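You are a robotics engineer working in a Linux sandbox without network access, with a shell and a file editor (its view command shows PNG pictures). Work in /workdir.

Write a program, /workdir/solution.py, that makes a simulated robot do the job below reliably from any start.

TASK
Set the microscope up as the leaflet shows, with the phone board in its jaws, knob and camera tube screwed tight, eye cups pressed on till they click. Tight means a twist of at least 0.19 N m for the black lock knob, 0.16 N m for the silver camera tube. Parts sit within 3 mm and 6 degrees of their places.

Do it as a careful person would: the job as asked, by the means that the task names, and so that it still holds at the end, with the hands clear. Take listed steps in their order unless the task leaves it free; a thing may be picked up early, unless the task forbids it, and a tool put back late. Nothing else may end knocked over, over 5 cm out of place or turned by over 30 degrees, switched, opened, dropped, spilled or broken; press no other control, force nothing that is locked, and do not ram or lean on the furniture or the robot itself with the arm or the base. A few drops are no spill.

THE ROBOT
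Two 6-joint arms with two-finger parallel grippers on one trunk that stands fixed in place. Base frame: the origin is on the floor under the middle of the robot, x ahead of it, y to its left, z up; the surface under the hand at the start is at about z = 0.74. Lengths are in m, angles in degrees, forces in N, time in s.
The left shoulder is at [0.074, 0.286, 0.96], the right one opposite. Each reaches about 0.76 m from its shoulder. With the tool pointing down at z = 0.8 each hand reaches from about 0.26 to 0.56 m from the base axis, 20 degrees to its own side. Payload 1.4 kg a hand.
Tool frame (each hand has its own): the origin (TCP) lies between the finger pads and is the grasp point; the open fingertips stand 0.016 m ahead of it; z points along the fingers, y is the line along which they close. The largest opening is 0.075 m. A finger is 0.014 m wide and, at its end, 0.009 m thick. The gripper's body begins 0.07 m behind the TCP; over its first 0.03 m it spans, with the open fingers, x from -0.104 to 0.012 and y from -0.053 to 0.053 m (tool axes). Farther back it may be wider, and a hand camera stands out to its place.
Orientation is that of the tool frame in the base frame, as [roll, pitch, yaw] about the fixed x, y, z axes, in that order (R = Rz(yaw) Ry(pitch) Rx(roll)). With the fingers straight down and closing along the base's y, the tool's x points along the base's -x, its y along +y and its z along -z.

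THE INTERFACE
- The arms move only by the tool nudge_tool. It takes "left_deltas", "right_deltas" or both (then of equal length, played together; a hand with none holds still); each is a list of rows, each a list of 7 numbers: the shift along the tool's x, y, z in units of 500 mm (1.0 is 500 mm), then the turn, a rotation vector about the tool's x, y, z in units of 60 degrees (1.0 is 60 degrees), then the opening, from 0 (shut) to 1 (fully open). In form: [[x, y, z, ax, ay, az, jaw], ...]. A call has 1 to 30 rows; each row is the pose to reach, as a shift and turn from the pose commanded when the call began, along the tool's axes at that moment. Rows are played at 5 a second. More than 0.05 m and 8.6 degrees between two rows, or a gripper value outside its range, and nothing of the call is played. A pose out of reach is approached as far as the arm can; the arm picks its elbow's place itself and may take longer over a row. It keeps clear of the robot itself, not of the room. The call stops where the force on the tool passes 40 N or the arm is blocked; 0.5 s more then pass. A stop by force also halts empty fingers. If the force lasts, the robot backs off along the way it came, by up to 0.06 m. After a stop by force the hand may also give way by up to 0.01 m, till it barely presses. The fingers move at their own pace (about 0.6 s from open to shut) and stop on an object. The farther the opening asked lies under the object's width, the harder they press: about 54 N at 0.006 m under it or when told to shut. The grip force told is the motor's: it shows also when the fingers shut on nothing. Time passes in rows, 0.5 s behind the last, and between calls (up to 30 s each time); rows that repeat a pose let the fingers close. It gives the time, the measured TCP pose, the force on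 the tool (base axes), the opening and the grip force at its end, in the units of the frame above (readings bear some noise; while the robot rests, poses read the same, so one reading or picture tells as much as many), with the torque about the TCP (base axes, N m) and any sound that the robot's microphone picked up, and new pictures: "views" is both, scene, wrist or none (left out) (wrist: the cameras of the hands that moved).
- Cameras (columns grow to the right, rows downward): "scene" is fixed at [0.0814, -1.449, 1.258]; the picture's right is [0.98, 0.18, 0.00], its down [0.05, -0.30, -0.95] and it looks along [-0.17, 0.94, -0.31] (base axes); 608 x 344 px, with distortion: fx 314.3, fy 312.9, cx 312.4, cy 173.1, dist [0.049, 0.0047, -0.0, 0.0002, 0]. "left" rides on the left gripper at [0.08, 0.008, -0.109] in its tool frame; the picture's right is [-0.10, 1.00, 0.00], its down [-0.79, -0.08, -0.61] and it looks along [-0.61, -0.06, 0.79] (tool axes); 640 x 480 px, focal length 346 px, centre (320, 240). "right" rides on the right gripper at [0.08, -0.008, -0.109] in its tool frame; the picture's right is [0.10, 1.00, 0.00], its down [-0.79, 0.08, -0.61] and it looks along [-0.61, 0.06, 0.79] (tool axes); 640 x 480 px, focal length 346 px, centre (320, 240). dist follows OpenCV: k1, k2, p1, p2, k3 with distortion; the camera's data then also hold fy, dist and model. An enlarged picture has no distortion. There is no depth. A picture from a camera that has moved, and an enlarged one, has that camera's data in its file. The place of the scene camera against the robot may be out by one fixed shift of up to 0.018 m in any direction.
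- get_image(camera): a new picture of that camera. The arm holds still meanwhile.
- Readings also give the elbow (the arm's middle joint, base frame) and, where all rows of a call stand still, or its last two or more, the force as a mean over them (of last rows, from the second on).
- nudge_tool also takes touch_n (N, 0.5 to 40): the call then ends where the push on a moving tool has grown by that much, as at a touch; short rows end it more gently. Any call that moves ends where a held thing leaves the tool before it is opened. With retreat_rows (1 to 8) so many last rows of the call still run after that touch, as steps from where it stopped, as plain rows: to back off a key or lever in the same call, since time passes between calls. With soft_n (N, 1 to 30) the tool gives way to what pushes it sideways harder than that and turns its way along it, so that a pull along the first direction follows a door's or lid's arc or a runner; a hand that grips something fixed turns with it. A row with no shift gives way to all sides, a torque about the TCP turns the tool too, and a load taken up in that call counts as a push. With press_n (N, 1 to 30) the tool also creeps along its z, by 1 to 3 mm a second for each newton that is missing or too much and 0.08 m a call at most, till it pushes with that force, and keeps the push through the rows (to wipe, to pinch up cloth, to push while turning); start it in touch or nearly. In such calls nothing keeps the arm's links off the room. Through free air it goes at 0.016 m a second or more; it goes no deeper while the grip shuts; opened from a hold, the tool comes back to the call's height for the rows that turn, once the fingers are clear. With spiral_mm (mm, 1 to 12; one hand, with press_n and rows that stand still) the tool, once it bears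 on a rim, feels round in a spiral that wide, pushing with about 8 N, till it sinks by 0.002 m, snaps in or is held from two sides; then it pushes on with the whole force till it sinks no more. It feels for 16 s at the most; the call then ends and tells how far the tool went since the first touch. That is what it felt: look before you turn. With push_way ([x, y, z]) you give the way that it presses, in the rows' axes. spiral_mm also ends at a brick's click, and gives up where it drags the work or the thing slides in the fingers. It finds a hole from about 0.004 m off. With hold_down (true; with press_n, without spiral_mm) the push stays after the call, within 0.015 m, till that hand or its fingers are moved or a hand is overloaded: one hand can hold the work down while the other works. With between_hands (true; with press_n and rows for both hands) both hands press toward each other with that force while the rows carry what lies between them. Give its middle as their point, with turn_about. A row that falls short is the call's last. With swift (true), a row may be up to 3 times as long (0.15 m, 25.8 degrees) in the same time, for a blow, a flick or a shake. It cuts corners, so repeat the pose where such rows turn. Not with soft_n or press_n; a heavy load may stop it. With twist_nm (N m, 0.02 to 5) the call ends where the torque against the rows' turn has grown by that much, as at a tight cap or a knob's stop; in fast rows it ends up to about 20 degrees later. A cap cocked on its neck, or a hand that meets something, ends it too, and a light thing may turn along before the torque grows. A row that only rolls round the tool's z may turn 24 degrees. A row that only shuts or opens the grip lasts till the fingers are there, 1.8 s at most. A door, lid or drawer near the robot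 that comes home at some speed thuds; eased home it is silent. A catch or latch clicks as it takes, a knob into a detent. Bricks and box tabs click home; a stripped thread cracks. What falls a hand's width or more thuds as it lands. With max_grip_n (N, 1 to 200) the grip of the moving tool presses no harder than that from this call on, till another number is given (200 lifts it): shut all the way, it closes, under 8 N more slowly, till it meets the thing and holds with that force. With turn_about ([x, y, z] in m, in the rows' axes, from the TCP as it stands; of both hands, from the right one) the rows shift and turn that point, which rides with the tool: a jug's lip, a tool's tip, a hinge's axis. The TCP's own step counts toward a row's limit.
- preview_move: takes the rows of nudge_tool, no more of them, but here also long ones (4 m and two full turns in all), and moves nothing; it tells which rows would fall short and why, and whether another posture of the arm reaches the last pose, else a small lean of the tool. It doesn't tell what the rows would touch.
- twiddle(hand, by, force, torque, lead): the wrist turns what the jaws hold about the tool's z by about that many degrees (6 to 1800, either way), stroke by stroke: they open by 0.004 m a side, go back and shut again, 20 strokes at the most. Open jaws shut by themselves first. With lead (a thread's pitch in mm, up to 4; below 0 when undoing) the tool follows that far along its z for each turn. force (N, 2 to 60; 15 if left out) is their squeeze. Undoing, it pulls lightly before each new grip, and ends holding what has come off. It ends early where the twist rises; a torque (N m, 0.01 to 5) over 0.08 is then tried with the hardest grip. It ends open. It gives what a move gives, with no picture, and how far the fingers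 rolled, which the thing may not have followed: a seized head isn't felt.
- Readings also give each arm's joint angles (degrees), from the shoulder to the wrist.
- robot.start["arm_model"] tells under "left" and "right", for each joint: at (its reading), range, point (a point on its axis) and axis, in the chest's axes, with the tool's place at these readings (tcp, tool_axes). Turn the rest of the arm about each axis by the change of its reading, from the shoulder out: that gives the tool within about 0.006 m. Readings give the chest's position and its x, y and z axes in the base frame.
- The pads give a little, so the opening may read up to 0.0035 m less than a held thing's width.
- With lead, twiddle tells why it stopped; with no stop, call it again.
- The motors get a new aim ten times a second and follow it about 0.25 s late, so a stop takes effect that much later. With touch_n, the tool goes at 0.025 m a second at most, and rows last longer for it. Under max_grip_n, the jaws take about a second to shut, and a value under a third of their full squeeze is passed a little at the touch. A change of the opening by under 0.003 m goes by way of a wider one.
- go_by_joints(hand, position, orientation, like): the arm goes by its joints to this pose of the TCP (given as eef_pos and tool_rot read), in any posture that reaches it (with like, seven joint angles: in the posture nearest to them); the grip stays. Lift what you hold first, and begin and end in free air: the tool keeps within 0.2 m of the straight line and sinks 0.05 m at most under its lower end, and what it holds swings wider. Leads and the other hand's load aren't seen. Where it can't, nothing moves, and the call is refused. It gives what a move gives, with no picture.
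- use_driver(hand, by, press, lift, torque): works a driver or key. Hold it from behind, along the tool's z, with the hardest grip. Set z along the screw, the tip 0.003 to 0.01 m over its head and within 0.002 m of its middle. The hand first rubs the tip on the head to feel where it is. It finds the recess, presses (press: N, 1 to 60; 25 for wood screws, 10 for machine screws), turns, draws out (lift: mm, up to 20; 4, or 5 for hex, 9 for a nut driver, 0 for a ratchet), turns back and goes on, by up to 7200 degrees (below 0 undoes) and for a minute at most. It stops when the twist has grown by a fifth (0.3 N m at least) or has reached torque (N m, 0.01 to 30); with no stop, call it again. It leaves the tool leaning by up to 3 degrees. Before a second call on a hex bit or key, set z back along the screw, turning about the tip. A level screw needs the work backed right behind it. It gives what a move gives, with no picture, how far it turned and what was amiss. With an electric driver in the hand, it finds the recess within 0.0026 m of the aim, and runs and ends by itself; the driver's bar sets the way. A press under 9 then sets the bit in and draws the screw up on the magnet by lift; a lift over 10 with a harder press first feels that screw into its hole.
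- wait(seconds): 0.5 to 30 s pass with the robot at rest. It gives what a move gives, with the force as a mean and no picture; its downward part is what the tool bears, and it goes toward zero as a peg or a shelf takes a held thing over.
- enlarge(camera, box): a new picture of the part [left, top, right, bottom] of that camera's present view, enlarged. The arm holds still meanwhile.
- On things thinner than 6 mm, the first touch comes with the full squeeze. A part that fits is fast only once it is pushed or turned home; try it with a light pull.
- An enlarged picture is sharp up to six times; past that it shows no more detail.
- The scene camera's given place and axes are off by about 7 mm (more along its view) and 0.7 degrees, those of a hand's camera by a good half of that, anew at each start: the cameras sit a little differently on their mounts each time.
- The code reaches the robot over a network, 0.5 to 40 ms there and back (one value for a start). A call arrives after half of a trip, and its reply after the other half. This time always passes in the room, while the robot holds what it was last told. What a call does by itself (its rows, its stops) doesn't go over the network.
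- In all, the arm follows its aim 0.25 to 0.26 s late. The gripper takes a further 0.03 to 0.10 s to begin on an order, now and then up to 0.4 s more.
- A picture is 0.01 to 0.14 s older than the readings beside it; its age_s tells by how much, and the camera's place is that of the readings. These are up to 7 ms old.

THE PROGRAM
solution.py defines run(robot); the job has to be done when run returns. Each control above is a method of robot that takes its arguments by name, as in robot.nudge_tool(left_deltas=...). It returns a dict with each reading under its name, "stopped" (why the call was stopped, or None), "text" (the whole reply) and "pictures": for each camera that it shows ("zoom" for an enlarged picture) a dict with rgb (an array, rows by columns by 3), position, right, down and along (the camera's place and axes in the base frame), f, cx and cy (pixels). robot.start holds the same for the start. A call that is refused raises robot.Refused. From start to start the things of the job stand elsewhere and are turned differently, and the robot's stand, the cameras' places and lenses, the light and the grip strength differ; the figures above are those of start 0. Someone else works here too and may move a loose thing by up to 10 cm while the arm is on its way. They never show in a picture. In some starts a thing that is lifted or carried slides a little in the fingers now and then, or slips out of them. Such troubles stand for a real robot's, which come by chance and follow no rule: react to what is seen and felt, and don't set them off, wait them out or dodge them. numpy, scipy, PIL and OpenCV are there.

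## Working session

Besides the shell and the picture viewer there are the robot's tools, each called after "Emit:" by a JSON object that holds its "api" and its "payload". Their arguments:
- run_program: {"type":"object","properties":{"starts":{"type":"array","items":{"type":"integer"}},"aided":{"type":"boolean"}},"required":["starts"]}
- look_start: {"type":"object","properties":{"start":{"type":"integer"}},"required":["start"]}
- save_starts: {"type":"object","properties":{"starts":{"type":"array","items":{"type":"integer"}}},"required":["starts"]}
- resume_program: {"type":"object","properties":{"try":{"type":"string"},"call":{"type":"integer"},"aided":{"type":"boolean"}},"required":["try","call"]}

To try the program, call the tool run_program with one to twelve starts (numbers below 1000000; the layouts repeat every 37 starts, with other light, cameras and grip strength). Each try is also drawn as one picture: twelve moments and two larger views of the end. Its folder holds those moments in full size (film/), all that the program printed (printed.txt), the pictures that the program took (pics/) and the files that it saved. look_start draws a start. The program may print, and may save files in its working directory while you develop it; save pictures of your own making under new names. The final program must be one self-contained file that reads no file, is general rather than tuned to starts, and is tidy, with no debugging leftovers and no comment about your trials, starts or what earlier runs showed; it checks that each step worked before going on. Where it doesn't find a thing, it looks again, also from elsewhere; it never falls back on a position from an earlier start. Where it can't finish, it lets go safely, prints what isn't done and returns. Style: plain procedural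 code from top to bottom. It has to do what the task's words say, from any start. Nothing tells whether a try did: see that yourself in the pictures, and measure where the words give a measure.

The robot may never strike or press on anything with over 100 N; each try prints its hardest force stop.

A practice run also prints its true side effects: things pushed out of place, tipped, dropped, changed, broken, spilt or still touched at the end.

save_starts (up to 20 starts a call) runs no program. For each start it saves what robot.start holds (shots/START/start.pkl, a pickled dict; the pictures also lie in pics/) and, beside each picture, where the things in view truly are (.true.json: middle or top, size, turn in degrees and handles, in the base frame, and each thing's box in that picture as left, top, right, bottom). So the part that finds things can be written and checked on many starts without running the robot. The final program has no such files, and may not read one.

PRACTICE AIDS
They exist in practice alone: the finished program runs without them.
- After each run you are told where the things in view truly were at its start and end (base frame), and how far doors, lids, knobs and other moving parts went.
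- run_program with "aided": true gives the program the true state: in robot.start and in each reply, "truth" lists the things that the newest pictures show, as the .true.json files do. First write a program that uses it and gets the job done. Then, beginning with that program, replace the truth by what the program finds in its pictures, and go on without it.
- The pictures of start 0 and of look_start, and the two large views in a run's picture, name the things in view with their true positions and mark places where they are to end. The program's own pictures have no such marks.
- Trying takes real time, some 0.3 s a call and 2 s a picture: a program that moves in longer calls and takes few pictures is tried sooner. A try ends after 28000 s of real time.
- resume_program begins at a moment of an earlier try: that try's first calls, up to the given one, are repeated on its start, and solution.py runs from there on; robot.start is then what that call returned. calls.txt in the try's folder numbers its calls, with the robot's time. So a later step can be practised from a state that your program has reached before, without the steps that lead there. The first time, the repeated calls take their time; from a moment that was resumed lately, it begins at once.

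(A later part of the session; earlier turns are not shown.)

```bash
cd /workdir; cat src/85_work.py
```

```text
# ----------------------------------------------------------------------------------------------
# Working: finding, picking up, fitting and checking
# ----------------------------------------------------------------------------------------------

BENCH = ((0.14, 0.76), (-0.66, 0.58))
SURROUNDINGS = ((0.3, 0.95), (-0.5, 0.8))
PARTS = tuple(GRIPS)
# Postures from which the two arms' cameras together see each place on the bench from several sides.
LOOKOUTS = np.array([(-10, -4, 98, 48, 90, 0), (-34, 4, 94, 79, 91, -74), (-6, 18, 85, 74, 108, -96), (10, 26, 63, 80, 91, -108),
                     (39, 41, 43, 80, 93, -91), (43, 10, 86, 79, 86, 16), (25, -16, 106, 82, 96, 18), (10, 7, 94, 81, 111, 110)], float)
# How many millimetres off its aim a part may come down on its place, where that is not one.
LEEWAY = {"plate": 0.6, "jaw": 0.55, "board": 0.6, "knob": 0.7, "tube": 0.7, "column": 1.5, "sleeve": 1.3, "arm": 1.5, "body": 1.5}
# Parts that may be worked round on the rim of their place.
STURDY = ("jaw", "lamp", "column", "sleeve", "arm", "camera", "eyepiece")
# For the threads: the twist that counts as tight (N m), and how far the part goes down as it is screwed on (mm).
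THREADS = {"knob": (0.19, 7), "tube": (0.16, 4)}
STROKE_STEP, SPARE_STEPS = 7.5, 3
TIME_ALLOWED = 5400


def sweep(world, variety=0):
    """Pictures of the whole bench from well above it, with the fingers shut so that they hide less."""
    views = []
    for hand in HANDS:
        for posture in LOOKOUTS if not held_by(world, hand) else ():
            world[hand]["jaw"] = 0.0
            posture = posture + variety * world["dice"].normal(0, [8, 4, 5, 0, 8, 25])
            views += view_from(world, hand, np.clip(posture - np.outer([0, 10, 20], [0, 1, 0, 0, 0, 0]), JOINT_LOW + 4, JOINT_HIGH - 4))
        world[hand]["jaw"] = float(not held_by(world, hand))
    return views


def survey(world):
    """Finds all things, and learns the errors of the arms and cameras on the way."""
    world["floor"] = TABLE + 0.17
    views = sweep(world)
    if not search(world, views, ["base"], BENCH, 0):
        raise Trouble("the base was not found")
    base = present(world, "base")[0]
    for hand in HANDS[::-1]:
        for aside, tilt, roll in ((0, 10, 80 * SIDE[hand]), (45 * SIDE[hand], 40, 0), (0, 10, -80 * SIDE[hand])):
            for view in view_of(world, hand, middle_of(world, base), 0.33, bearing(hand, middle_of(world, base)) + aside, tilt, roll):
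                study_fingers(world, view)
                views.append(view)
    worth = -norm(np.array([v["camera"][:3, 3] for v in views]) - middle_of(world, base))
    review(world, [views[k] for k in np.argsort(-worth)], [base])
    review(world, views, search(world, views, ["tray"], BENCH, 0))
    review(world, views, search(world, views, ["body", "arm"], BENCH))
    find_leaflet(world, views)
    find_table_edge(world, views)
    search(world, views, ["carton", "box"], SURROUNDINGS)
    review(world, views, search(world, views, PARTS, BENCH))
    world["floor"] = TABLE + max([0.07] + [2 * t["shape"]["radius"] for t in world["things"] if t["lost"] and t["kind"] in PARTS])
    for thing in present(world, *PARTS):
        if thing["kind"] in TOP_HEAVY or thing["score"] < 0.45:
            look_closely(world, thing, middle_of(world, thing))
    for thing in world["things"]:
        if thing["lost"] and thing["kind"] in PARTS and not hunt(world, thing, None):
            raise Trouble(f"the {thing['kind']} was not found")
    world.update({"floor": TABLE, "right end": min(middle_of(world, thing)[1] for thing in present(world)) - 0.01})


def nearest_hand(place):
    return "left" if place[1] > 0 else "right"


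def look_round(world, place, distance):
    """Pictures of a place from three sides, one after the other."""
    hand, turned = nearest_hand(place), world["dice"].uniform(-15, 15)
    if held_by(world, hand) and abs(place[1]) < 0.25:
        hand = HANDS[hand == "left"]
    for far, aside, tilt in ((1, 0, 15), (1.15, 50, 32), (1.15, -50, 32)):
        yield from view_of(world, hand, place, far * distance, bearing(hand, place) + aside + turned, tilt)


def seen_anew(world, thing):
    """Looks at a thing from other sides; tells whether it is near where it is believed to be."""
    for k, view in enumerate(look_round(world, middle_of(world, thing), 0.17 + thing["shape"]["radius"])):
        loosen(world, thing, *np.array((2, 3, 3, 3) if thing["on"] else (6, 0.1, 0.1, 3)) * (1 + k / 2))
        if believable(study(world, view, [thing]).get(thing["slot"])):
            return True
    return False


def look_closely(world, thing, place, reach=0.035):
    """Searches new pictures of a place, so far round it, for a thing; tells whether it was found."""
    views = []
    for view in look_round(world, place, min(0.13 + 1.4 * reach + 2 * thing["shape"]["radius"], 0.42)):
        study(world, view)
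        views.append(view)
    thing["lost"] = True
    others = [t for t in world["things"] if t["lost"] and t["kind"] == thing["kind"] and t is not thing]
    region = np.clip(place[:2, None] + [-reach, reach], *np.array(BENCH).T[..., None])
    search(dict(world, things=[t for t in world["things"] if not any(t is other for other in others)]), views, [thing["kind"]], region,
           3 * (thing["kind"] in PARTS))
    if not thing["lost"]:
        review(world, views, [thing])
    return not thing["lost"]


def follow_leads(world, thing):
    """Looks closely at the places that seemed most like a lost thing; tells whether it was at one of them."""
    leads, visited = sorted([lead for lead in world["leads"] if lead[1] == thing["kind"]], key=lambda lead: -lead[0]), []
    world["leads"] = [lead for lead in world["leads"] if lead[1] != thing["kind"]]
    for _, kind, at in leads:
        place = apply(at, thing["shape"]["middle"])
        if len(visited) < 3 and all(norm(place - old) > 0.03 for old in visited) and unclaimed(world, kind, at):
            visited.append(place)
            if look_closely(world, thing, place):
                return True
    return False


def hunt(world, thing, last):
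    """Looks for a lost thing where it last was, if that is known, then round that place, then all over the bench."""
    if last is not None and any(look_closely(world, thing, last, reach) for reach in (0.035, 0.14)):
        return True
    for variety in (0.5, 1):
        if follow_leads(world, thing):
            return True
        views = sweep(world, variety)
        review(world, views, present(world, "base", "tray"))
        for found in search(world, views, [thing["kind"]], BENCH, 2 * (thing["kind"] in PARTS)):
            review(world, views, [found])
            if variety < 1:
                look_closely(world, found, middle_of(world, found))
        if not thing["lost"]:
            return True
    return follow_leads(world, thing)


def find_again(world, thing):
    """Finds a thing that is not where it was believed to be."""
    thing["lost"], floor, last = False, world["floor"], middle_of(world, thing)
    if not ((thing["on"] or thing["kind"] not in PARTS) and seen_anew(world, thing)):
        thing.update(at=place_of(world, thing), lost=True, on=None, fitted=False)
        world.update(leads=[], floor=TABLE + (0.27 if thing["kind"] == "base" else max(2 * thing["shape"]["radius"], 0.07)))
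        try:
            if not hunt(world, thing, np.r_[last[:2], TABLE + 0.015]):
                raise Trouble(f"the {thing['kind']} was not found")
        finally:
            world["floor"] = floor
    thing["confirmed"] = norm(middle_of(world, thing) - last) < 0.008


def look_at(world, hand, thing):
    """Takes a picture and learns from it; gives the fit of this thing."""
    return study(world, take_view(world, hand), [thing]).get(thing["slot"])


def grip_spread(thing, *sizes):
    """A covariance, in a held thing's axes, from deviations in mm and degrees along and about the tool's axes."""
    to_own = adjoint(inverse(thing["at"]))
    return to_own @ np.diag(np.r_[np.array(sizes[:3]) * MM, np.radians(sizes[3:])] ** 2) @ to_own.T


def let_go(world, thing, on=None):
    hand = thing["on"]
    hand_over(world, thing, on)
    world[hand].update(load=NO_LOAD, droop=np.zeros(6))
    set_jaws(world, hand, min(thing["width"] + 0.011, OPENING))
    withdraw(world, hand, -BACK_OFF * tool_of(world, hand)[:3, 2])


def still_held(world, thing):
    """Checks the grip by its width; a thing that has gone is given up as lost."""
    hand = thing["on"]
    if world[hand]["width"] < thing["width"] - 0.006:
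        hand_over(world, thing, None)
        world[hand].update(load=NO_LOAD, droop=np.zeros(6))
        thing["lost"] = True
        raise Trouble(f"the {thing['kind']} left the fingers")


def reach_round(world, thing, hand, tool, opening):
    """Brings the open fingers round a thing, as this tool pose has it, after a close look; gives the pose taken.

    If that look fails on a thing that was just found unmoved, it is the look that is at fault."""
    arm, planned = world[hand], tool
    grasp = inverse(place_of(world, thing)) @ tool
    arm["jaw"] = float(opening / OPENING)
    travel(world, hand, reading_for(world, hand, tool @ shift(z=-BACK_OFF)))
    loosen(world, thing, *((0.5, 0.5, 0.3, 1) if thing["on"] else (2, 0.3, 0.3, 3)))
    thing.update(lost=belied(look_at(world, hand, thing)) and not thing["confirmed"], confirmed=False)
    if thing["lost"]:
        raise Trouble(f"the {thing['kind']} is not where it was")
    tools = place_of(world, thing) @ likenesses(thing["kind"]) @ grasp
    tool, jolts = tools[angle_of(inverse(planned) @ tools).argmin()], 0
    glide(world, hand, tool @ shift(z=0.008 - BACK_OFF), tool, from_afar=True)
    for slack in (1, 1.3, 1.7, 2.1, 2.5):
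        off = to_twist(inverse(tool) @ tool_of(world, hand))
        if (np.abs(off[:3]) < slack * np.array([0.002, 0.002, 0.0014])).all():
            return tool
        if slack == 2.5 or norm(off[:3]) > 0.014 / slack or arm["adrift"]:
            break
        jolts = trim(world, hand, tool, jolts)
    arm["failures"].append(reading_for(world, hand, tool))
    withdraw(world, hand, -BACK_OFF * tool[:3, 2])
    raise Trouble(f"the fingers did not get round the {thing['kind']}")


def pick_up(world, thing, move):
    hand, arm = move["hand"], world[move["hand"]]
    tool = reach_round(world, thing, hand, move["tool"], move["opening"])
    grasp = inverse(place_of(world, thing)) @ tool
    if move["skewed"]:
        skew = inverse(move["square"]) @ move["tool"]
        grasp = grasp @ inverse(skew) @ shift(x=skew[0, 3])
    set_jaws(world, hand, 0, max_grip_n=25 if thing["kind"] == "board" else 200)
    if not -0.0045 < arm["width"] - move["width"] < 0.002:
        set_jaws(world, hand, max(arm["width"] + 0.008, move["opening"]))
        withdraw(world, hand, -BACK_OFF * tool[:3, 2])
        thing["lost"] = True
        raise Trouble(f"the fingers did not close on the {thing['kind']} as they should")
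    centred = inverse(grasp @ from_twist(to_twist(inverse(tool) @ tool_of(world, hand)) * [1, 0, 1, 0, 1, 0]))
    tray = next((tray for tray in present(world, "tray") if thing["sunk"] > 0.002 and (thing["on"] or tray) is tray), None)
    hand_over(world, thing, hand)
    thing.update(width=move["width"], fitted=False, taken=dict(move, tool=tool_of(world, hand), posture=arm["read"]))
    if move["skewed"]:
        thing["at"] = centred
        put_thing(world, thing, centred, grip_spread(thing, 2.5, 0.3, 2.5, 0.6, 7, 0.6), hand)
    else:
        world["spread"][slots(thing), slots(thing)] += grip_spread(thing, 0.6, 3, 0.4, 4, 1.2, 4)
        suppose(world, thing, centred, grip_spread(thing, 30, 0.25, 30, 0.5, 60, 0.5))
    arm["load"] = (KINDS[thing["kind"]][2], *apply(thing["at"], thing["shape"]["centre"]))
    if tray:
        return pull_out(world, thing, tray)
    withdraw(world, hand, move["station"]["way"] * (move["station"]["travel"] + 0.03), 0.006)
    return check_grip(world, thing, fresh=True)


def pull_out(world, thing, tray):
    """Draws a held thing out of its hole, leaning toward the middle of the light tray, which might else hang on it."""
    hand, start, foot = thing["on"], tool_of(world, thing["on"]), place_of(world, thing)[:3, 3]
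    axis = np.cross(UP, middle_of(world, tray) - foot)
    for lean in (2, 4, -2):
        tool = pose(None, foot) @ turn(axis, lean * min(norm(axis) / 0.05, 1)) @ pose(None, -foot) @ start
        follow(world, hand, np.vstack([[start], shift(z=np.arange(0.001, thing["sunk"] + 0.034, 0.005)) @ tool]))
        loosen(world, tray, 1.5, 0.05, 0.05, 1)
        if check_grip(world, thing, tray, fresh=True):
            return
        glide(world, hand, tool_of(world, hand), start)
    let_go(world, thing)
    thing["lost"] = tray["lost"] = True
    raise Trouble(f"the {thing['kind']} sticks in the tray")


def check_grip(world, thing, *others, fresh=False):
    """Sees whether a thing has slid in the fingers, and how far; tells whether the others may be where they are believed."""
    still_held(world, thing)
    view = take_view(world, thing["on"])
    scene = scene_of(world, view, [thing] + [t for t in present(world) if t is not thing])
    wide = grip_spread(thing, 3, 0.3, 3, 0.7, 7, 0.7)
    fit = match(view, scene, 0, wide)
    if fit and fit["fit"] < 0.6:
        farther = match(view, scene, 0, 9 * wide)
        fit = farther if believable(farther) and farther["fit"] > fit["fit"] + 0.15 else fit
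    slid = believable(fit) and fit["slid"] > (4 if fresh else 1.3)
    if slid:
        world["spread"][slots(thing), slots(thing)] += wide * min(fit["slid"] / 6, 3) ** 2
    fits = study(world, view, others + (thing,) * bool(slid or fresh))
    world[thing["on"]]["load"] = (KINDS[thing["kind"]][2], *apply(thing["at"], thing["shape"]["centre"]))
    fits = [fits.get(other["slot"]) for other in others]
    return any(map(believable, fits)) or not any(map(belied, fits))


def foot_of(thing):
    """The corners of the end with which a thing goes into its place, in its own axes."""
    at, form, half, low, _ = thing["shape"]["solids"][0]
    return apply(at, [(x * half[0], y * half[1], low) for x in (-1, 1) for y in (-1, 1)] if form == "square" else [(0, 0, low)])


def height_over(world, thing, seat):
    """How far a thing's foot is above its seat, along the seat's z."""
    return apply(inverse(seat) @ place_of(world, thing), foot_of(thing).mean(0))[2] - foot_of(thing)[0, 2]


def work_in(world, thing, tool, seat):
    """Presses a held thing lightly on the rim that it has met at this tool pose, and works it round till it may sink in."""
    hand, phases = thing["on"], np.linspace(0, 1, 25)
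    foot = apply(tool @ thing["at"], foot_of(thing).mean(0))
    at, radii = pose(seat[:3, :3], foot), 7 * np.minimum(3 * np.minimum(phases, 1 - phases), 1)
    angles = 5 * np.pi * phases + world["dice"].uniform(0, 2 * np.pi)
    stirs = mm(radii * np.cos(angles), radii * np.sin(angles), 0 * radii) @ turn("z", 0.25 * radii * np.sin(1.6 * angles))
< truncated lines 287-338 >
... thing["kind"] in STURDY and host["kind"] != "tray":
                work_in(world, thing, tool_at(min(reached, depth)), seat())
            if height() < max(entered, min(reached, depth) - 0.003):
                if depth > 0.007:
                    glide(world, hand, tool_at(height() - 0.002), tool_at(-0.006), 0.005)
                if height() < np.clip(0.45 * depth, 0.0022, 0.008):
                    return True
        still_held(world, thing)
        follow(world, hand, np.array([tool_of(world, hand), *map(tool_at, np.arange(min(height(), depth), depth + 0.004, 0.005) + 0.005),
                                      frames_at(world, hand, over()[None] - [0, 0.3, 0, 0, 0, 0])[6, 0]]))
    arm["failures"].append(arm["read"])
    thing["misses"] += 1
    stack_under(host)[-1]["lost"] = True
    return False


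def set_down(world, thing, move):
    """Sets a held thing on the table."""
    hand, seat = move["hand"], move["tool"] @ thing["at"]
    travel(world, hand, reading_for(world, hand, shift(z=0.03) @ move["tool"]))
    check_grip(world, thing)
    tool = seat @ inverse(thing["at"])
    glide(world, hand, shift(z=0.02) @ tool, shift(z=-0.003) @ tool, 0.004, from_afar=True)
    let_go(world, thing)
    loosen(world, thing, 1.5, 3, 4, 3)
    suppose(world, thing, seat, upright_spread(thing["shape"], seat, 30, 0.3, 0.6, 30))
    thing["left at"] = thing["left at"] + [seat]
    thing.update(sunk=move["station"]["travel"], lost=belied(look_at(world, hand, thing)))


def misfit(thing, seat):
    """How many metres and degrees a thing on its host is from this seat."""
    off = inverse(seat) @ thing["at"]
    middle = thing["shape"]["middle"]
    return norm(apply(off, middle) - middle), angle_of(off @ likenesses(thing["kind"])).min() \
        if KINDS[thing["kind"]][1] != ROUND else angle_between(off[:3, 2], UP)


def seat_stations(world, kind, seats, depth):
    return [station(place_of(world, host) @ at, host, depth, (place_of(world, host) @ at)[:3, 2], twist=30 * (kind in THREADS))
            for host, at in seats]


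def put_aside(world, thing, centres, radii):
    """Carries a thing to a free place outside these balls; tells whether there was a way."""
    for _ in range(6):
        goals = [stop for stop in resting_stations(world, thing, 12) if stop["host"] is None and
                 (norm(centres - apply(stop["at"], thing["shape"]["middle"])) - radii).min() > thing["shape"]["radius"] + 0.01]
        move = next_move(world, thing, goals) if goals else None
        if move is None:
            return False
        carry_out(world, thing, move)
        if any(move["station"] is goal for goal in goals):
            return True
    return False


def release(world, thing):
    """Sets a held thing down wherever that can be done, if need be where it was taken from."""
    world[thing["on"]]["failures"].append(thing["taken"]["posture"])
    if not put_aside(world, thing, np.zeros((1, 3)), 0):
        carry_out(world, thing, thing["taken"])


def lay_down(world, thing):
    """Lowers a held thing straight down till it touches something, and lets go."""
    lowest = apply(place_of(world, thing), thing["shape"]["points"])[:, 2].min()
    tool = tool_of(world, thing["on"])
    glide(world, thing["on"], tool, shift(z=TABLE - lowest) @ tool, touch_n=8)
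    let_go(world, thing)


def make_room(world, thing, move):
    """Moves the loose parts away that stand in the way of a pushy plan; tells whether any was moved."""
    parts = [t for t in present(world, *PARTS) if t is not thing and not t["fitted"]]
    blockers, centres, radii = {}, [], []
    for h, hand in enumerate(HANDS):
        if len(links := move["chain"][move["chain"]["hand"] == h]):
            blockers.update({t["slot"]: t for t in parts
                             if room_prices(without_parts(world, t), thing, hand, move["stops"], links).max() >= NEVER})
            balls = arm_balls(frames_at(world, hand, reading_for(world, hand, links["tool"])), links["opening"])
            centres.append(balls[0].reshape(-1, 3))
            radii.append(np.tile(balls[1], len(links)))
    return any([put_aside(world, other, np.vstack(centres), np.concatenate(radii)) for other in blockers.values()])


def shove(world, thing):
    """Pushes a thing that the fingers cannot get round to where it has more room; tells whether there was a way."""
    plan = None if thing["on"] or thing["shoves"] > 4 else best_shove(world, thing)
    if plan is None:
        return False
    thing["shoves"] += 1
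    hand, tool, way = plan
    start = inverse(place_of(world, thing)) @ tool
    world[hand]["jaw"] = 0.0
    travel(world, hand, reading_for(world, hand, shift(z=0.04) @ tool))
    loosen(world, thing, 2, 0.3, 0.3, 3)
    if not belied(look_at(world, hand, thing)):
        tool = pose(None, (place_of(world, thing) @ start)[:3, 3] * [1, 1, 0] + tool[2, 3] * UP) @ pose(tool[:3, :3])
        glide(world, hand, shift(z=0.032) @ tool, tool, from_afar=True)
        glide(world, hand, tool, pose(None, way) @ tool, 0.004)
        thing["at"] = pose(None, 0.85 * way) @ thing["at"]
        glide(world, hand, tool_of(world, hand), pose(None, 0.04 * UP + 0.85 * way) @ tool)
    thing["lost"] = True
    return True


def stroke_room(world, thing, hand, tools, width):
    """For tool poses round a thing, whether the hand can take each."""
    q = reading_for(world, hand, tools)
    free = slack_of(q) > 3
    if free.any():
        free[free] = room_at(world, hand, q[free], width, thing, far=0.01) > 0.003
    return free


def best_stroke(world, thing, seat):
    """The hand and the tool poses of a long and steady clockwise stroke on a thing at this seat, and where to enter it."""
    grasps, widths, prices = grasps_of(thing["kind"])
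    spins, best = turn("z", -np.arange(0, 360, STROKE_STEP)), (0, None, None)
    for k in np.argsort(-np.abs(grasps[:, 2, 2])):
        worth = (0.4 - 0.6 * grasps[k, 2, 2]) * (1 - 0.3 * prices[k])
        for hand in HANDS if grasps[k, 2, 2] < -0.2 and worth * 27 > best[0] else ():
            tools = seat @ spins @ grasps[k]
            free = stroke_room(world, thing, hand, tools, loose_width(widths[k]))
            runs = np.cumprod([np.roll(free, -n) for n in range(27)], 0).sum(0)
            if worth * runs.max() > best[0] and runs.max() > SPARE_STEPS + 3:
                tools = np.roll(tools, -runs.argmax(), 0)[:runs.max() - SPARE_STEPS]
                entries = shift(z=0.007) @ tools @ shift(z=-BACK_OFF)
                ease = slack_of(reading_for(world, hand, entries)) * stroke_room(world, thing, hand, entries, loose_width(widths[k]))
                if ease.max() > 0:
                    best = worth * runs.max(), hand, tools, ease.argmax()
    if best[1] is None:
        raise Trouble(f"no way was found to turn the {thing['kind']}")
    return best[1:]


def start_thread(world, thing):
    """Turns a held thing that rests on its thread, pressing a little, as far as the hand can go."""
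    hand, at = thing["on"], place_of(world, thing)
    tools = at @ shift(z=-0.003) @ turn("z", -np.arange(0, 120, STROKE_STEP)) @ inverse(thing["at"])
    free = stroke_room(world, thing, hand, shift(z=0.003) @ tools, thing["width"])
    exits = stroke_room(world, thing, hand, shift(z=0.003) @ tools @ shift(z=-BACK_OFF), loose_width(thing["width"]))
    follow(world, hand, tools[:max([3, *np.flatnonzero(np.cumprod([True, *free[1:]]) * exits)]) + 1])


def twist_on(world, hand, reply, seat):
    """The torque with which a thing at this seat resists being turned clockwise, with the joints' friction in it."""
    lever = tool_of(world, hand)[:3, 3] - seat[:3, 3]
    return (reply[hand + "_wrist_torque"] + np.cross(lever, reply[hand + "_force"])) @ seat[:3, 2]


def tighten(world, hand, reply, seat, least):
    """Turns on in small steps till the twist is well over what is asked; tells whether it came to that."""
    arm = world[hand]
    for steps in range(round(SPARE_STEPS * STROKE_STEP / 1.5)):
        twist = twist_on(world, hand, reply, seat)
        if twist > least + 0.25 or (steps > 6 and twist < 0.2):
            return twist > least + 0.25
        tool = tool_of(world, hand)
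        step = np.diff(reading_for(world, hand, np.array([tool, seat @ turn("z", -1.5) @ inverse(seat) @ tool])), axis=0)[0]
        reply = play(world, hand, [arm["aim"] + step / 2, arm["aim"] + step])
    return twist_on(world, hand, reply, seat) > least + 0.2


def screw_home(world, thing, seat):
    """Screws a thing that sits on its thread down to this pose on its host, stroke by stroke, till it is tight.

    Each stroke begins a little before the fingers shut, lest the joints' friction be taken for the thread's."""
    host, width, least = thing["on"], GRIPS[thing["kind"]][0][1] * MM, THREADS[thing["kind"]][0]
    hand, tools, entry = best_stroke(world, thing, place_of(world, host) @ seat)
    stroke = inverse(place_of(world, host) @ seat) @ tools
    arm, tight, away, limit = world[hand], False, True, 0.33
    for strokes_left in range(int(11 * 360 / STROKE_STEP / (len(tools) - 1)), -1, -1):
        if away:
            reach_round(world, thing, hand, shift(z=thing["at"][2, 3] - seat[2, 3]) @ tools[entry], loose_width(width))
        home = place_of(world, host) @ seat
        tools, begun = home @ stroke, home @ turn("z", -3) @ stroke[0]
        follow(world, hand, np.array([*way_round(world, hand, tools, 0), begun]))
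        set_jaws(world, hand, 0, max_grip_n=200)
        gripped = abs(arm["width"] - width) < 0.003
        if gripped:
            reply = follow(world, hand, np.array([begun, *tools[1:]]), twist_nm=limit)
            if reply["stopped"] or twist_on(world, hand, reply, home) > 0.25:
                tight = tighten(world, hand, reply, home, least)
                limit = min(limit + 0.1 * bool(reply["stopped"]), 0.63)
        away = tight or arm["adrift"] or not gripped or not strokes_left
        set_jaws(world, hand, loose_width(width))
        if away:
            if len(way := way_round(world, hand, tools, entry)) > 1:
                follow(world, hand, way)
            withdraw(world, hand, -BACK_OFF * tool_of(world, hand)[:3, 2])
            put_thing(world, thing, seat @ mm(z=3 * (not tight)), spread_of(1, 3, 2, 2), host)
        if tight:
            return check_place(world, thing, hand)
    raise Trouble(f"the {thing['kind']} does not get tight")


def way_round(world, hand, tools, last):
    """Those of a row of tool poses from the one that the tool is nearest to up to the one with this number."""
    first = angle_of(inverse(tool_of(world, hand)) @ tools).argmin()
    return tools[np.linspace(first, last, abs(first - last) + 1).astype(int)]


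def check_place(world, thing, hand):
    """Looks at a thing that has just been let go."""
    thing["lost"] = not (believable(look_at(world, hand, thing)) or seen_anew(world, thing))


def carry_out(world, thing, move):
    """Picks a thing up, or leaves it at a station, as the move says."""
    stop = move["station"]
    if thing["on"] not in HANDS:
        pick_up(world, thing, move)
    elif stop["host"] is None:
        set_down(world, thing, move)
    elif lower_into(world, thing, move):
        if thing["kind"] in THREADS:
            start_thread(world, thing)
        let_go(world, thing, stop["host"])
        put_thing(world, thing, inverse(place_of(world, stop["host"])) @ stop["at"],
                  spread_of(1, 5 if stop["host"]["kind"] == "tray" else 1.5, 2, 2), stop["host"])
        thing["sunk"] = stop["travel"]
        check_place(world, thing, move["hand"])
    else:
        raise Trouble(f"the {thing['kind']} did not go in")


def sits_at(world, thing, host, seat):
    """Whether a thing is at this seat; one with a thread may be anywhere along it."""
    if thing["lost"] or thing["on"] is not host:
        return False
    if thing["kind"] in THREADS:
        gap, angle = misfit(thing, seat @ shift(z=(inverse(seat) @ thing["at"])[2, 3]))
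        return gap < 0.003 and angle < 6
    gap, angle = misfit(thing, seat)
    if thing["kind"] in STURDY:
        return gap < 0.003 and angle < 5
    return gap < (0.0012 if thing["kind"] == "cup" and not world["clicked"] else 0.0022) and angle < 4


def make_fast(world, thing, seat):
    """Tightens a thing that is at its seat, if it has a thread, and counts it as fitted."""
    if thing["kind"] in THREADS:
        seat = seat @ mm(z=-THREADS[thing["kind"]][1])
        screw_home(world, thing, seat)
        if thing["lost"] or misfit(thing, seat)[0] > 0.003:
            raise Trouble(f"the {thing['kind']} is tight but not home")
    suppose(world, thing, seat, spread_of(0.3, 0.2, 0.3, 0.4))
    thing["fitted"] = True


def change_seats(world, thing, seats, depth):
    """If a part can get only to the seat that its twin has, moves the twin on to the free one; tells whether it did."""
    for twin in present(world, thing["kind"]):
        if twin["fitted"] and thing["kind"] in TOP_HEAVY:
            emptied = dict(world, things=[t for t in world["things"] if t is not twin])
            if next_move(emptied, thing, seat_stations(world, thing["kind"], [(twin["on"], twin["at"])], depth)) and \
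                    next_move(world, twin, seat_stations(world, thing["kind"], seats, depth)):
                twin["fitted"] = False
                fit_one(world, [twin], seats, depth)
                return True
    return False


def fit_one(world, parts, seats, depth):
    """Brings one of these parts to one of these seats, each a host and a pose on it, or clears the way for that."""
    for _ in range(24):
        if world["clock"] > TIME_ALLOWED:
            break
        for thing in [*things_of(world, "base", "tray"), *parts]:
            if thing["lost"]:
                find_again(world, thing)
        for thing, (host, seat) in itertools.product(parts, seats):
            if sits_at(world, thing, host, seat):
                return make_fast(world, thing, seat)
        goals = seat_stations(world, parts[0]["kind"], seats, depth)
        parts, moves = [t for t in parts if t["on"] in HANDS] or parts, []
        for thing in parts:
            if not any(move["price"] < 6 for _, move in moves) and (move := next_move(world, thing, goals)):
                moves.append((thing, move))
        if moves:
            thing, move = min(moves, key=lambda pair: pair[1]["price"])
            carry_out(world, thing, move)
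            parts = [thing]
        elif parts[0]["on"] in HANDS:
            release(world, parts[0])
        elif change_seats(world, parts[0], seats, depth):
            return None
        elif not any((move := next_move(world, thing, goals, pushy=True)) and make_room(world, thing, move) or shove(world, thing)
                     for thing in parts):
            raise Trouble(f"no way was found to bring the {parts[0]['kind']} to its place")
    raise Trouble(f"the {parts[0]['kind']} did not get to its place")
```

```bash
cd /workdir; sed -n 283,342p src/85_work.py; cat src/90_run.py
```

```text
    foot = apply(tool @ thing["at"], foot_of(thing).mean(0))
    at, radii = pose(seat[:3, :3], foot), 7 * np.minimum(3 * np.minimum(phases, 1 - phases), 1)
    angles = 5 * np.pi * phases + world["dice"].uniform(0, 2 * np.pi)
    stirs = mm(radii * np.cos(angles), radii * np.sin(angles), 0 * radii) @ turn("z", 0.25 * radii * np.sin(1.6 * angles))
    follow(world, hand, at @ stirs @ inverse(at) @ tool, torques=torques_for(hand, world[hand]["read"], foot, -3.5 * seat[:3, 2]))


def lower_into(world, thing, move):
    """Brings a held thing over its station and puts it in, trying beside its first aim if it meets the rim."""
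    hand, stop = move["hand"], move["station"]
    arm, host, depth, way = world[hand], stop["host"], stop["travel"], stop["way"]
    seat_on_host = inverse(place_of(world, host)) @ move["tool"] @ thing["at"]
    aside = move["tool"][:3, 1]
    onward = np.cross(aside, way)

    def seat():
        return place_of(world, host) @ seat_on_host

    def tool_at(height):
        return pose(None, offset) @ seat() @ shift(z=height) @ inverse(thing["at"])

    def over():
        return reading_for(world, hand, tool_at(depth + 0.002)) - [0, 1.7, 0, 0, 0, 0]

    def height():
        return height_over(world, thing, seat())

    offset, entered = np.zeros(3), max(depth - 0.006, 0.3 * depth, 0.0022)
    travel(world, hand, over())
    world["clicked"] = False
    for attempt, (x, y) in enumerate(((0, 0), (1.2, 0), (-1.2, 0), (0, 1.1), (0, -1.1), (2.4, 0), (-2.4, 0))):
        offset = (x * onward + y * aside + world["dice"].normal(0, 0.7 * min(thing["misses"], 2), 3)) * MM
        offset -= (offset @ way) * way
        if attempt in (0, 1, 3, 5):
            stack = stack_under(host)
            loosen(world, stack[-1], 0.3, 0.01, 0.01, 0.2)
            if not check_grip(world, thing, *stack):
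                stack[-1]["lost"] = True
                raise Trouble(f"the {stack[-1]['kind']} is not where it was")
        shoulder, _ = line_up(world, hand, tool_at(depth), apply(thing["at"], foot_of(thing)), way, LEEWAY.get(thing["kind"], 1) * MM)
        aim = arm["read"] - sag_of(world, hand, arm["read"])
        steps = np.arange(arm["read"][1], shoulder + 0.5, 0.4)[1:] - arm["read"][1]
        play(world, hand, [aim + np.eye(6)[1] * (lag_of(world, hand, arm["read"])[1] + step) for step in [0, *steps]])
        glide(world, hand, tool_at(depth - 0.002), tool_at(max(depth - 0.013, -0.006)), 0.003)
        if thing["kind"] == "cup":
            touching = arm["read"]
            for newtons in (7, 11, 16, 22) if height() < 0.005 else ():
                press(world, hand, touching, place_of(world, thing)[:3, 3], -way * newtons)
                if world["clicked"] or newtons == 22:
                    press(world, hand, touching, place_of(world, thing)[:3, 3], -way * 3)
                    break
            if world["clicked"] or height() < 0:
                return True
        else:
            reached = height()
            if reached > entered and thing["kind"] in STURDY and host["kind"] != "tray":
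                work_in(world, thing, tool_at(min(reached, depth)), seat())
            if height() < max(entered, min(reached, depth) - 0.003):
                if depth > 0.007:
                    glide(world, hand, tool_at(height() - 0.002), tool_at(-0.006), 0.005)


# ----------------------------------------------------------------------------------------------
# The leaflet's steps
# ----------------------------------------------------------------------------------------------

EYE_TUBES = [BODY_HEAD @ mm(x, 0, -22) for x in (30, -30)]
# The part, what it goes on, its seats there, and how many millimetres it slides in.
STEPS = [
    ("plate", "base", [mm(0, -33.5, 20)], 4.2),
    ("jaw", "plate", [turn("z", spin) @ mm(-39.4, 0, 1) for spin in (0, 180)], 9),
    ("board", "plate", [mm(z=19)], 9),
    ("lamp", "base", [mm(x, 33.5, 21) for x in (72, -72)], 17),
    ("column", "base", [mm(0, 71.5, 20)], 46),
    ("sleeve", "column", [mm(z=46)], 100),
    ("arm", "column", [mm(z=94)], 52),
    ("knob", "column", [mm(z=152)], 2),
    ("body", "arm", [mm(0, -105, -24.8)], 44.5),
    ("tube", "body", [mm(0, 20, 93)], 4.5),
    ("camera", "tube", [mm(z=14)], 20),
    ("eyepiece", "body", EYE_TUBES, 22),
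    ("cup", "eyepiece", [mm(z=45.5)], 6.5),
]


def free_seats(world, kind, host_kind, poses):
    return [(host, at) for host in world["things"] if host["kind"] == host_kind for at in poses
            if not any(t["fitted"] and t["kind"] == kind and t["on"]["slot"] == host["slot"] and misfit(t, at)[0] < 0.01 for t in world["things"])]


def clear_ahead(world):
    """Moves those parts away from the base that would be hard to get at once the microscope stands tall."""
    future, awkward = dict(world, things=[dict(thing) for thing in world["things"]]), []
    base = middle_of(world, present(world, "base")[0])
    for kind, host_kind, poses, depth in STEPS:
        for real, thing in zip(world["things"], future["things"]):
            if thing["kind"] == kind and not thing["fitted"]:
                seats = free_seats(future, kind, host_kind, poses)
                if not thing["lost"] and host_kind != "base" and norm(middle_of(future, thing) - base) < 0.3:
                    move = next_move(future, thing, seat_stations(future, kind, seats, depth * MM))
                    awkward += [real] * (move is None or bool(move["skewed"]))
                thing.update(on=seats[0][0], at=seats[0][1], fitted=True, lost=False)
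    for thing in awkward:
        put_aside(world, thing, base[None], 0.2)


def set_free(world, kind):
    """Sets down what the hands hold, unless it is of this kind, and finds the things that were lost from sight."""
    for thing in things_of(world, "base", "tray", *PARTS):
        if thing["on"] in HANDS and thing["kind"] != kind:
            release(world, thing)
        if thing["lost"]:
            find_again(world, thing)


def do_step(world, kind, host_kind, poses, depth):
    """Fits all parts of a kind, trying again after each trouble."""
    troubles, cleared = 0, kind != "column"
    while parts := [thing for thing in things_of(world, kind) if not thing["fitted"]]:
        try:
            set_free(world, kind)
            if not cleared:
                cleared = True
                clear_ahead(world)
            fit_one(world, parts, free_seats(world, kind, host_kind, poses), depth * MM)
        except (Trouble, world["robot"].Refused, ValueError) as trouble:
            troubles += 1 + 3 * str(trouble).startswith("no way") + 5 * str(trouble).endswith("not found")
            if troubles > 13 or world["clock"] > TIME_ALLOWED:
                raise
            print(f"Trying again: {trouble}.")


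def stand_clear(world):
    """Sets down what the hands may still hold and takes them away from the bench."""
    for hand in sorted(HANDS, key=lambda hand: -np.abs(world[hand]["read"] - PARK).max()):
        for attempt in range(2):
            try:
                if thing := held_by(world, hand):
                    (release, lay_down)[attempt](world, thing)
                travel(world, hand, PARK)
            except (Trouble, world["robot"].Refused, ValueError) as trouble:
                print(f"While clearing the {hand} hand: {trouble}.")


def run(robot):
    world = new_world(robot)
    try:
        survey(world)
        for step in STEPS:
            do_step(world, *step)
    except (Trouble, robot.Refused, ValueError) as trouble:
        print(f"Giving up: {trouble}.")
    stand_clear(world)
    missing = [thing["kind"] for thing in things_of(world, *PARTS) if not thing["fitted"]]
    print(f"Not fitted: {', '.join(missing)}." if missing else "The microscope is set up.")
```

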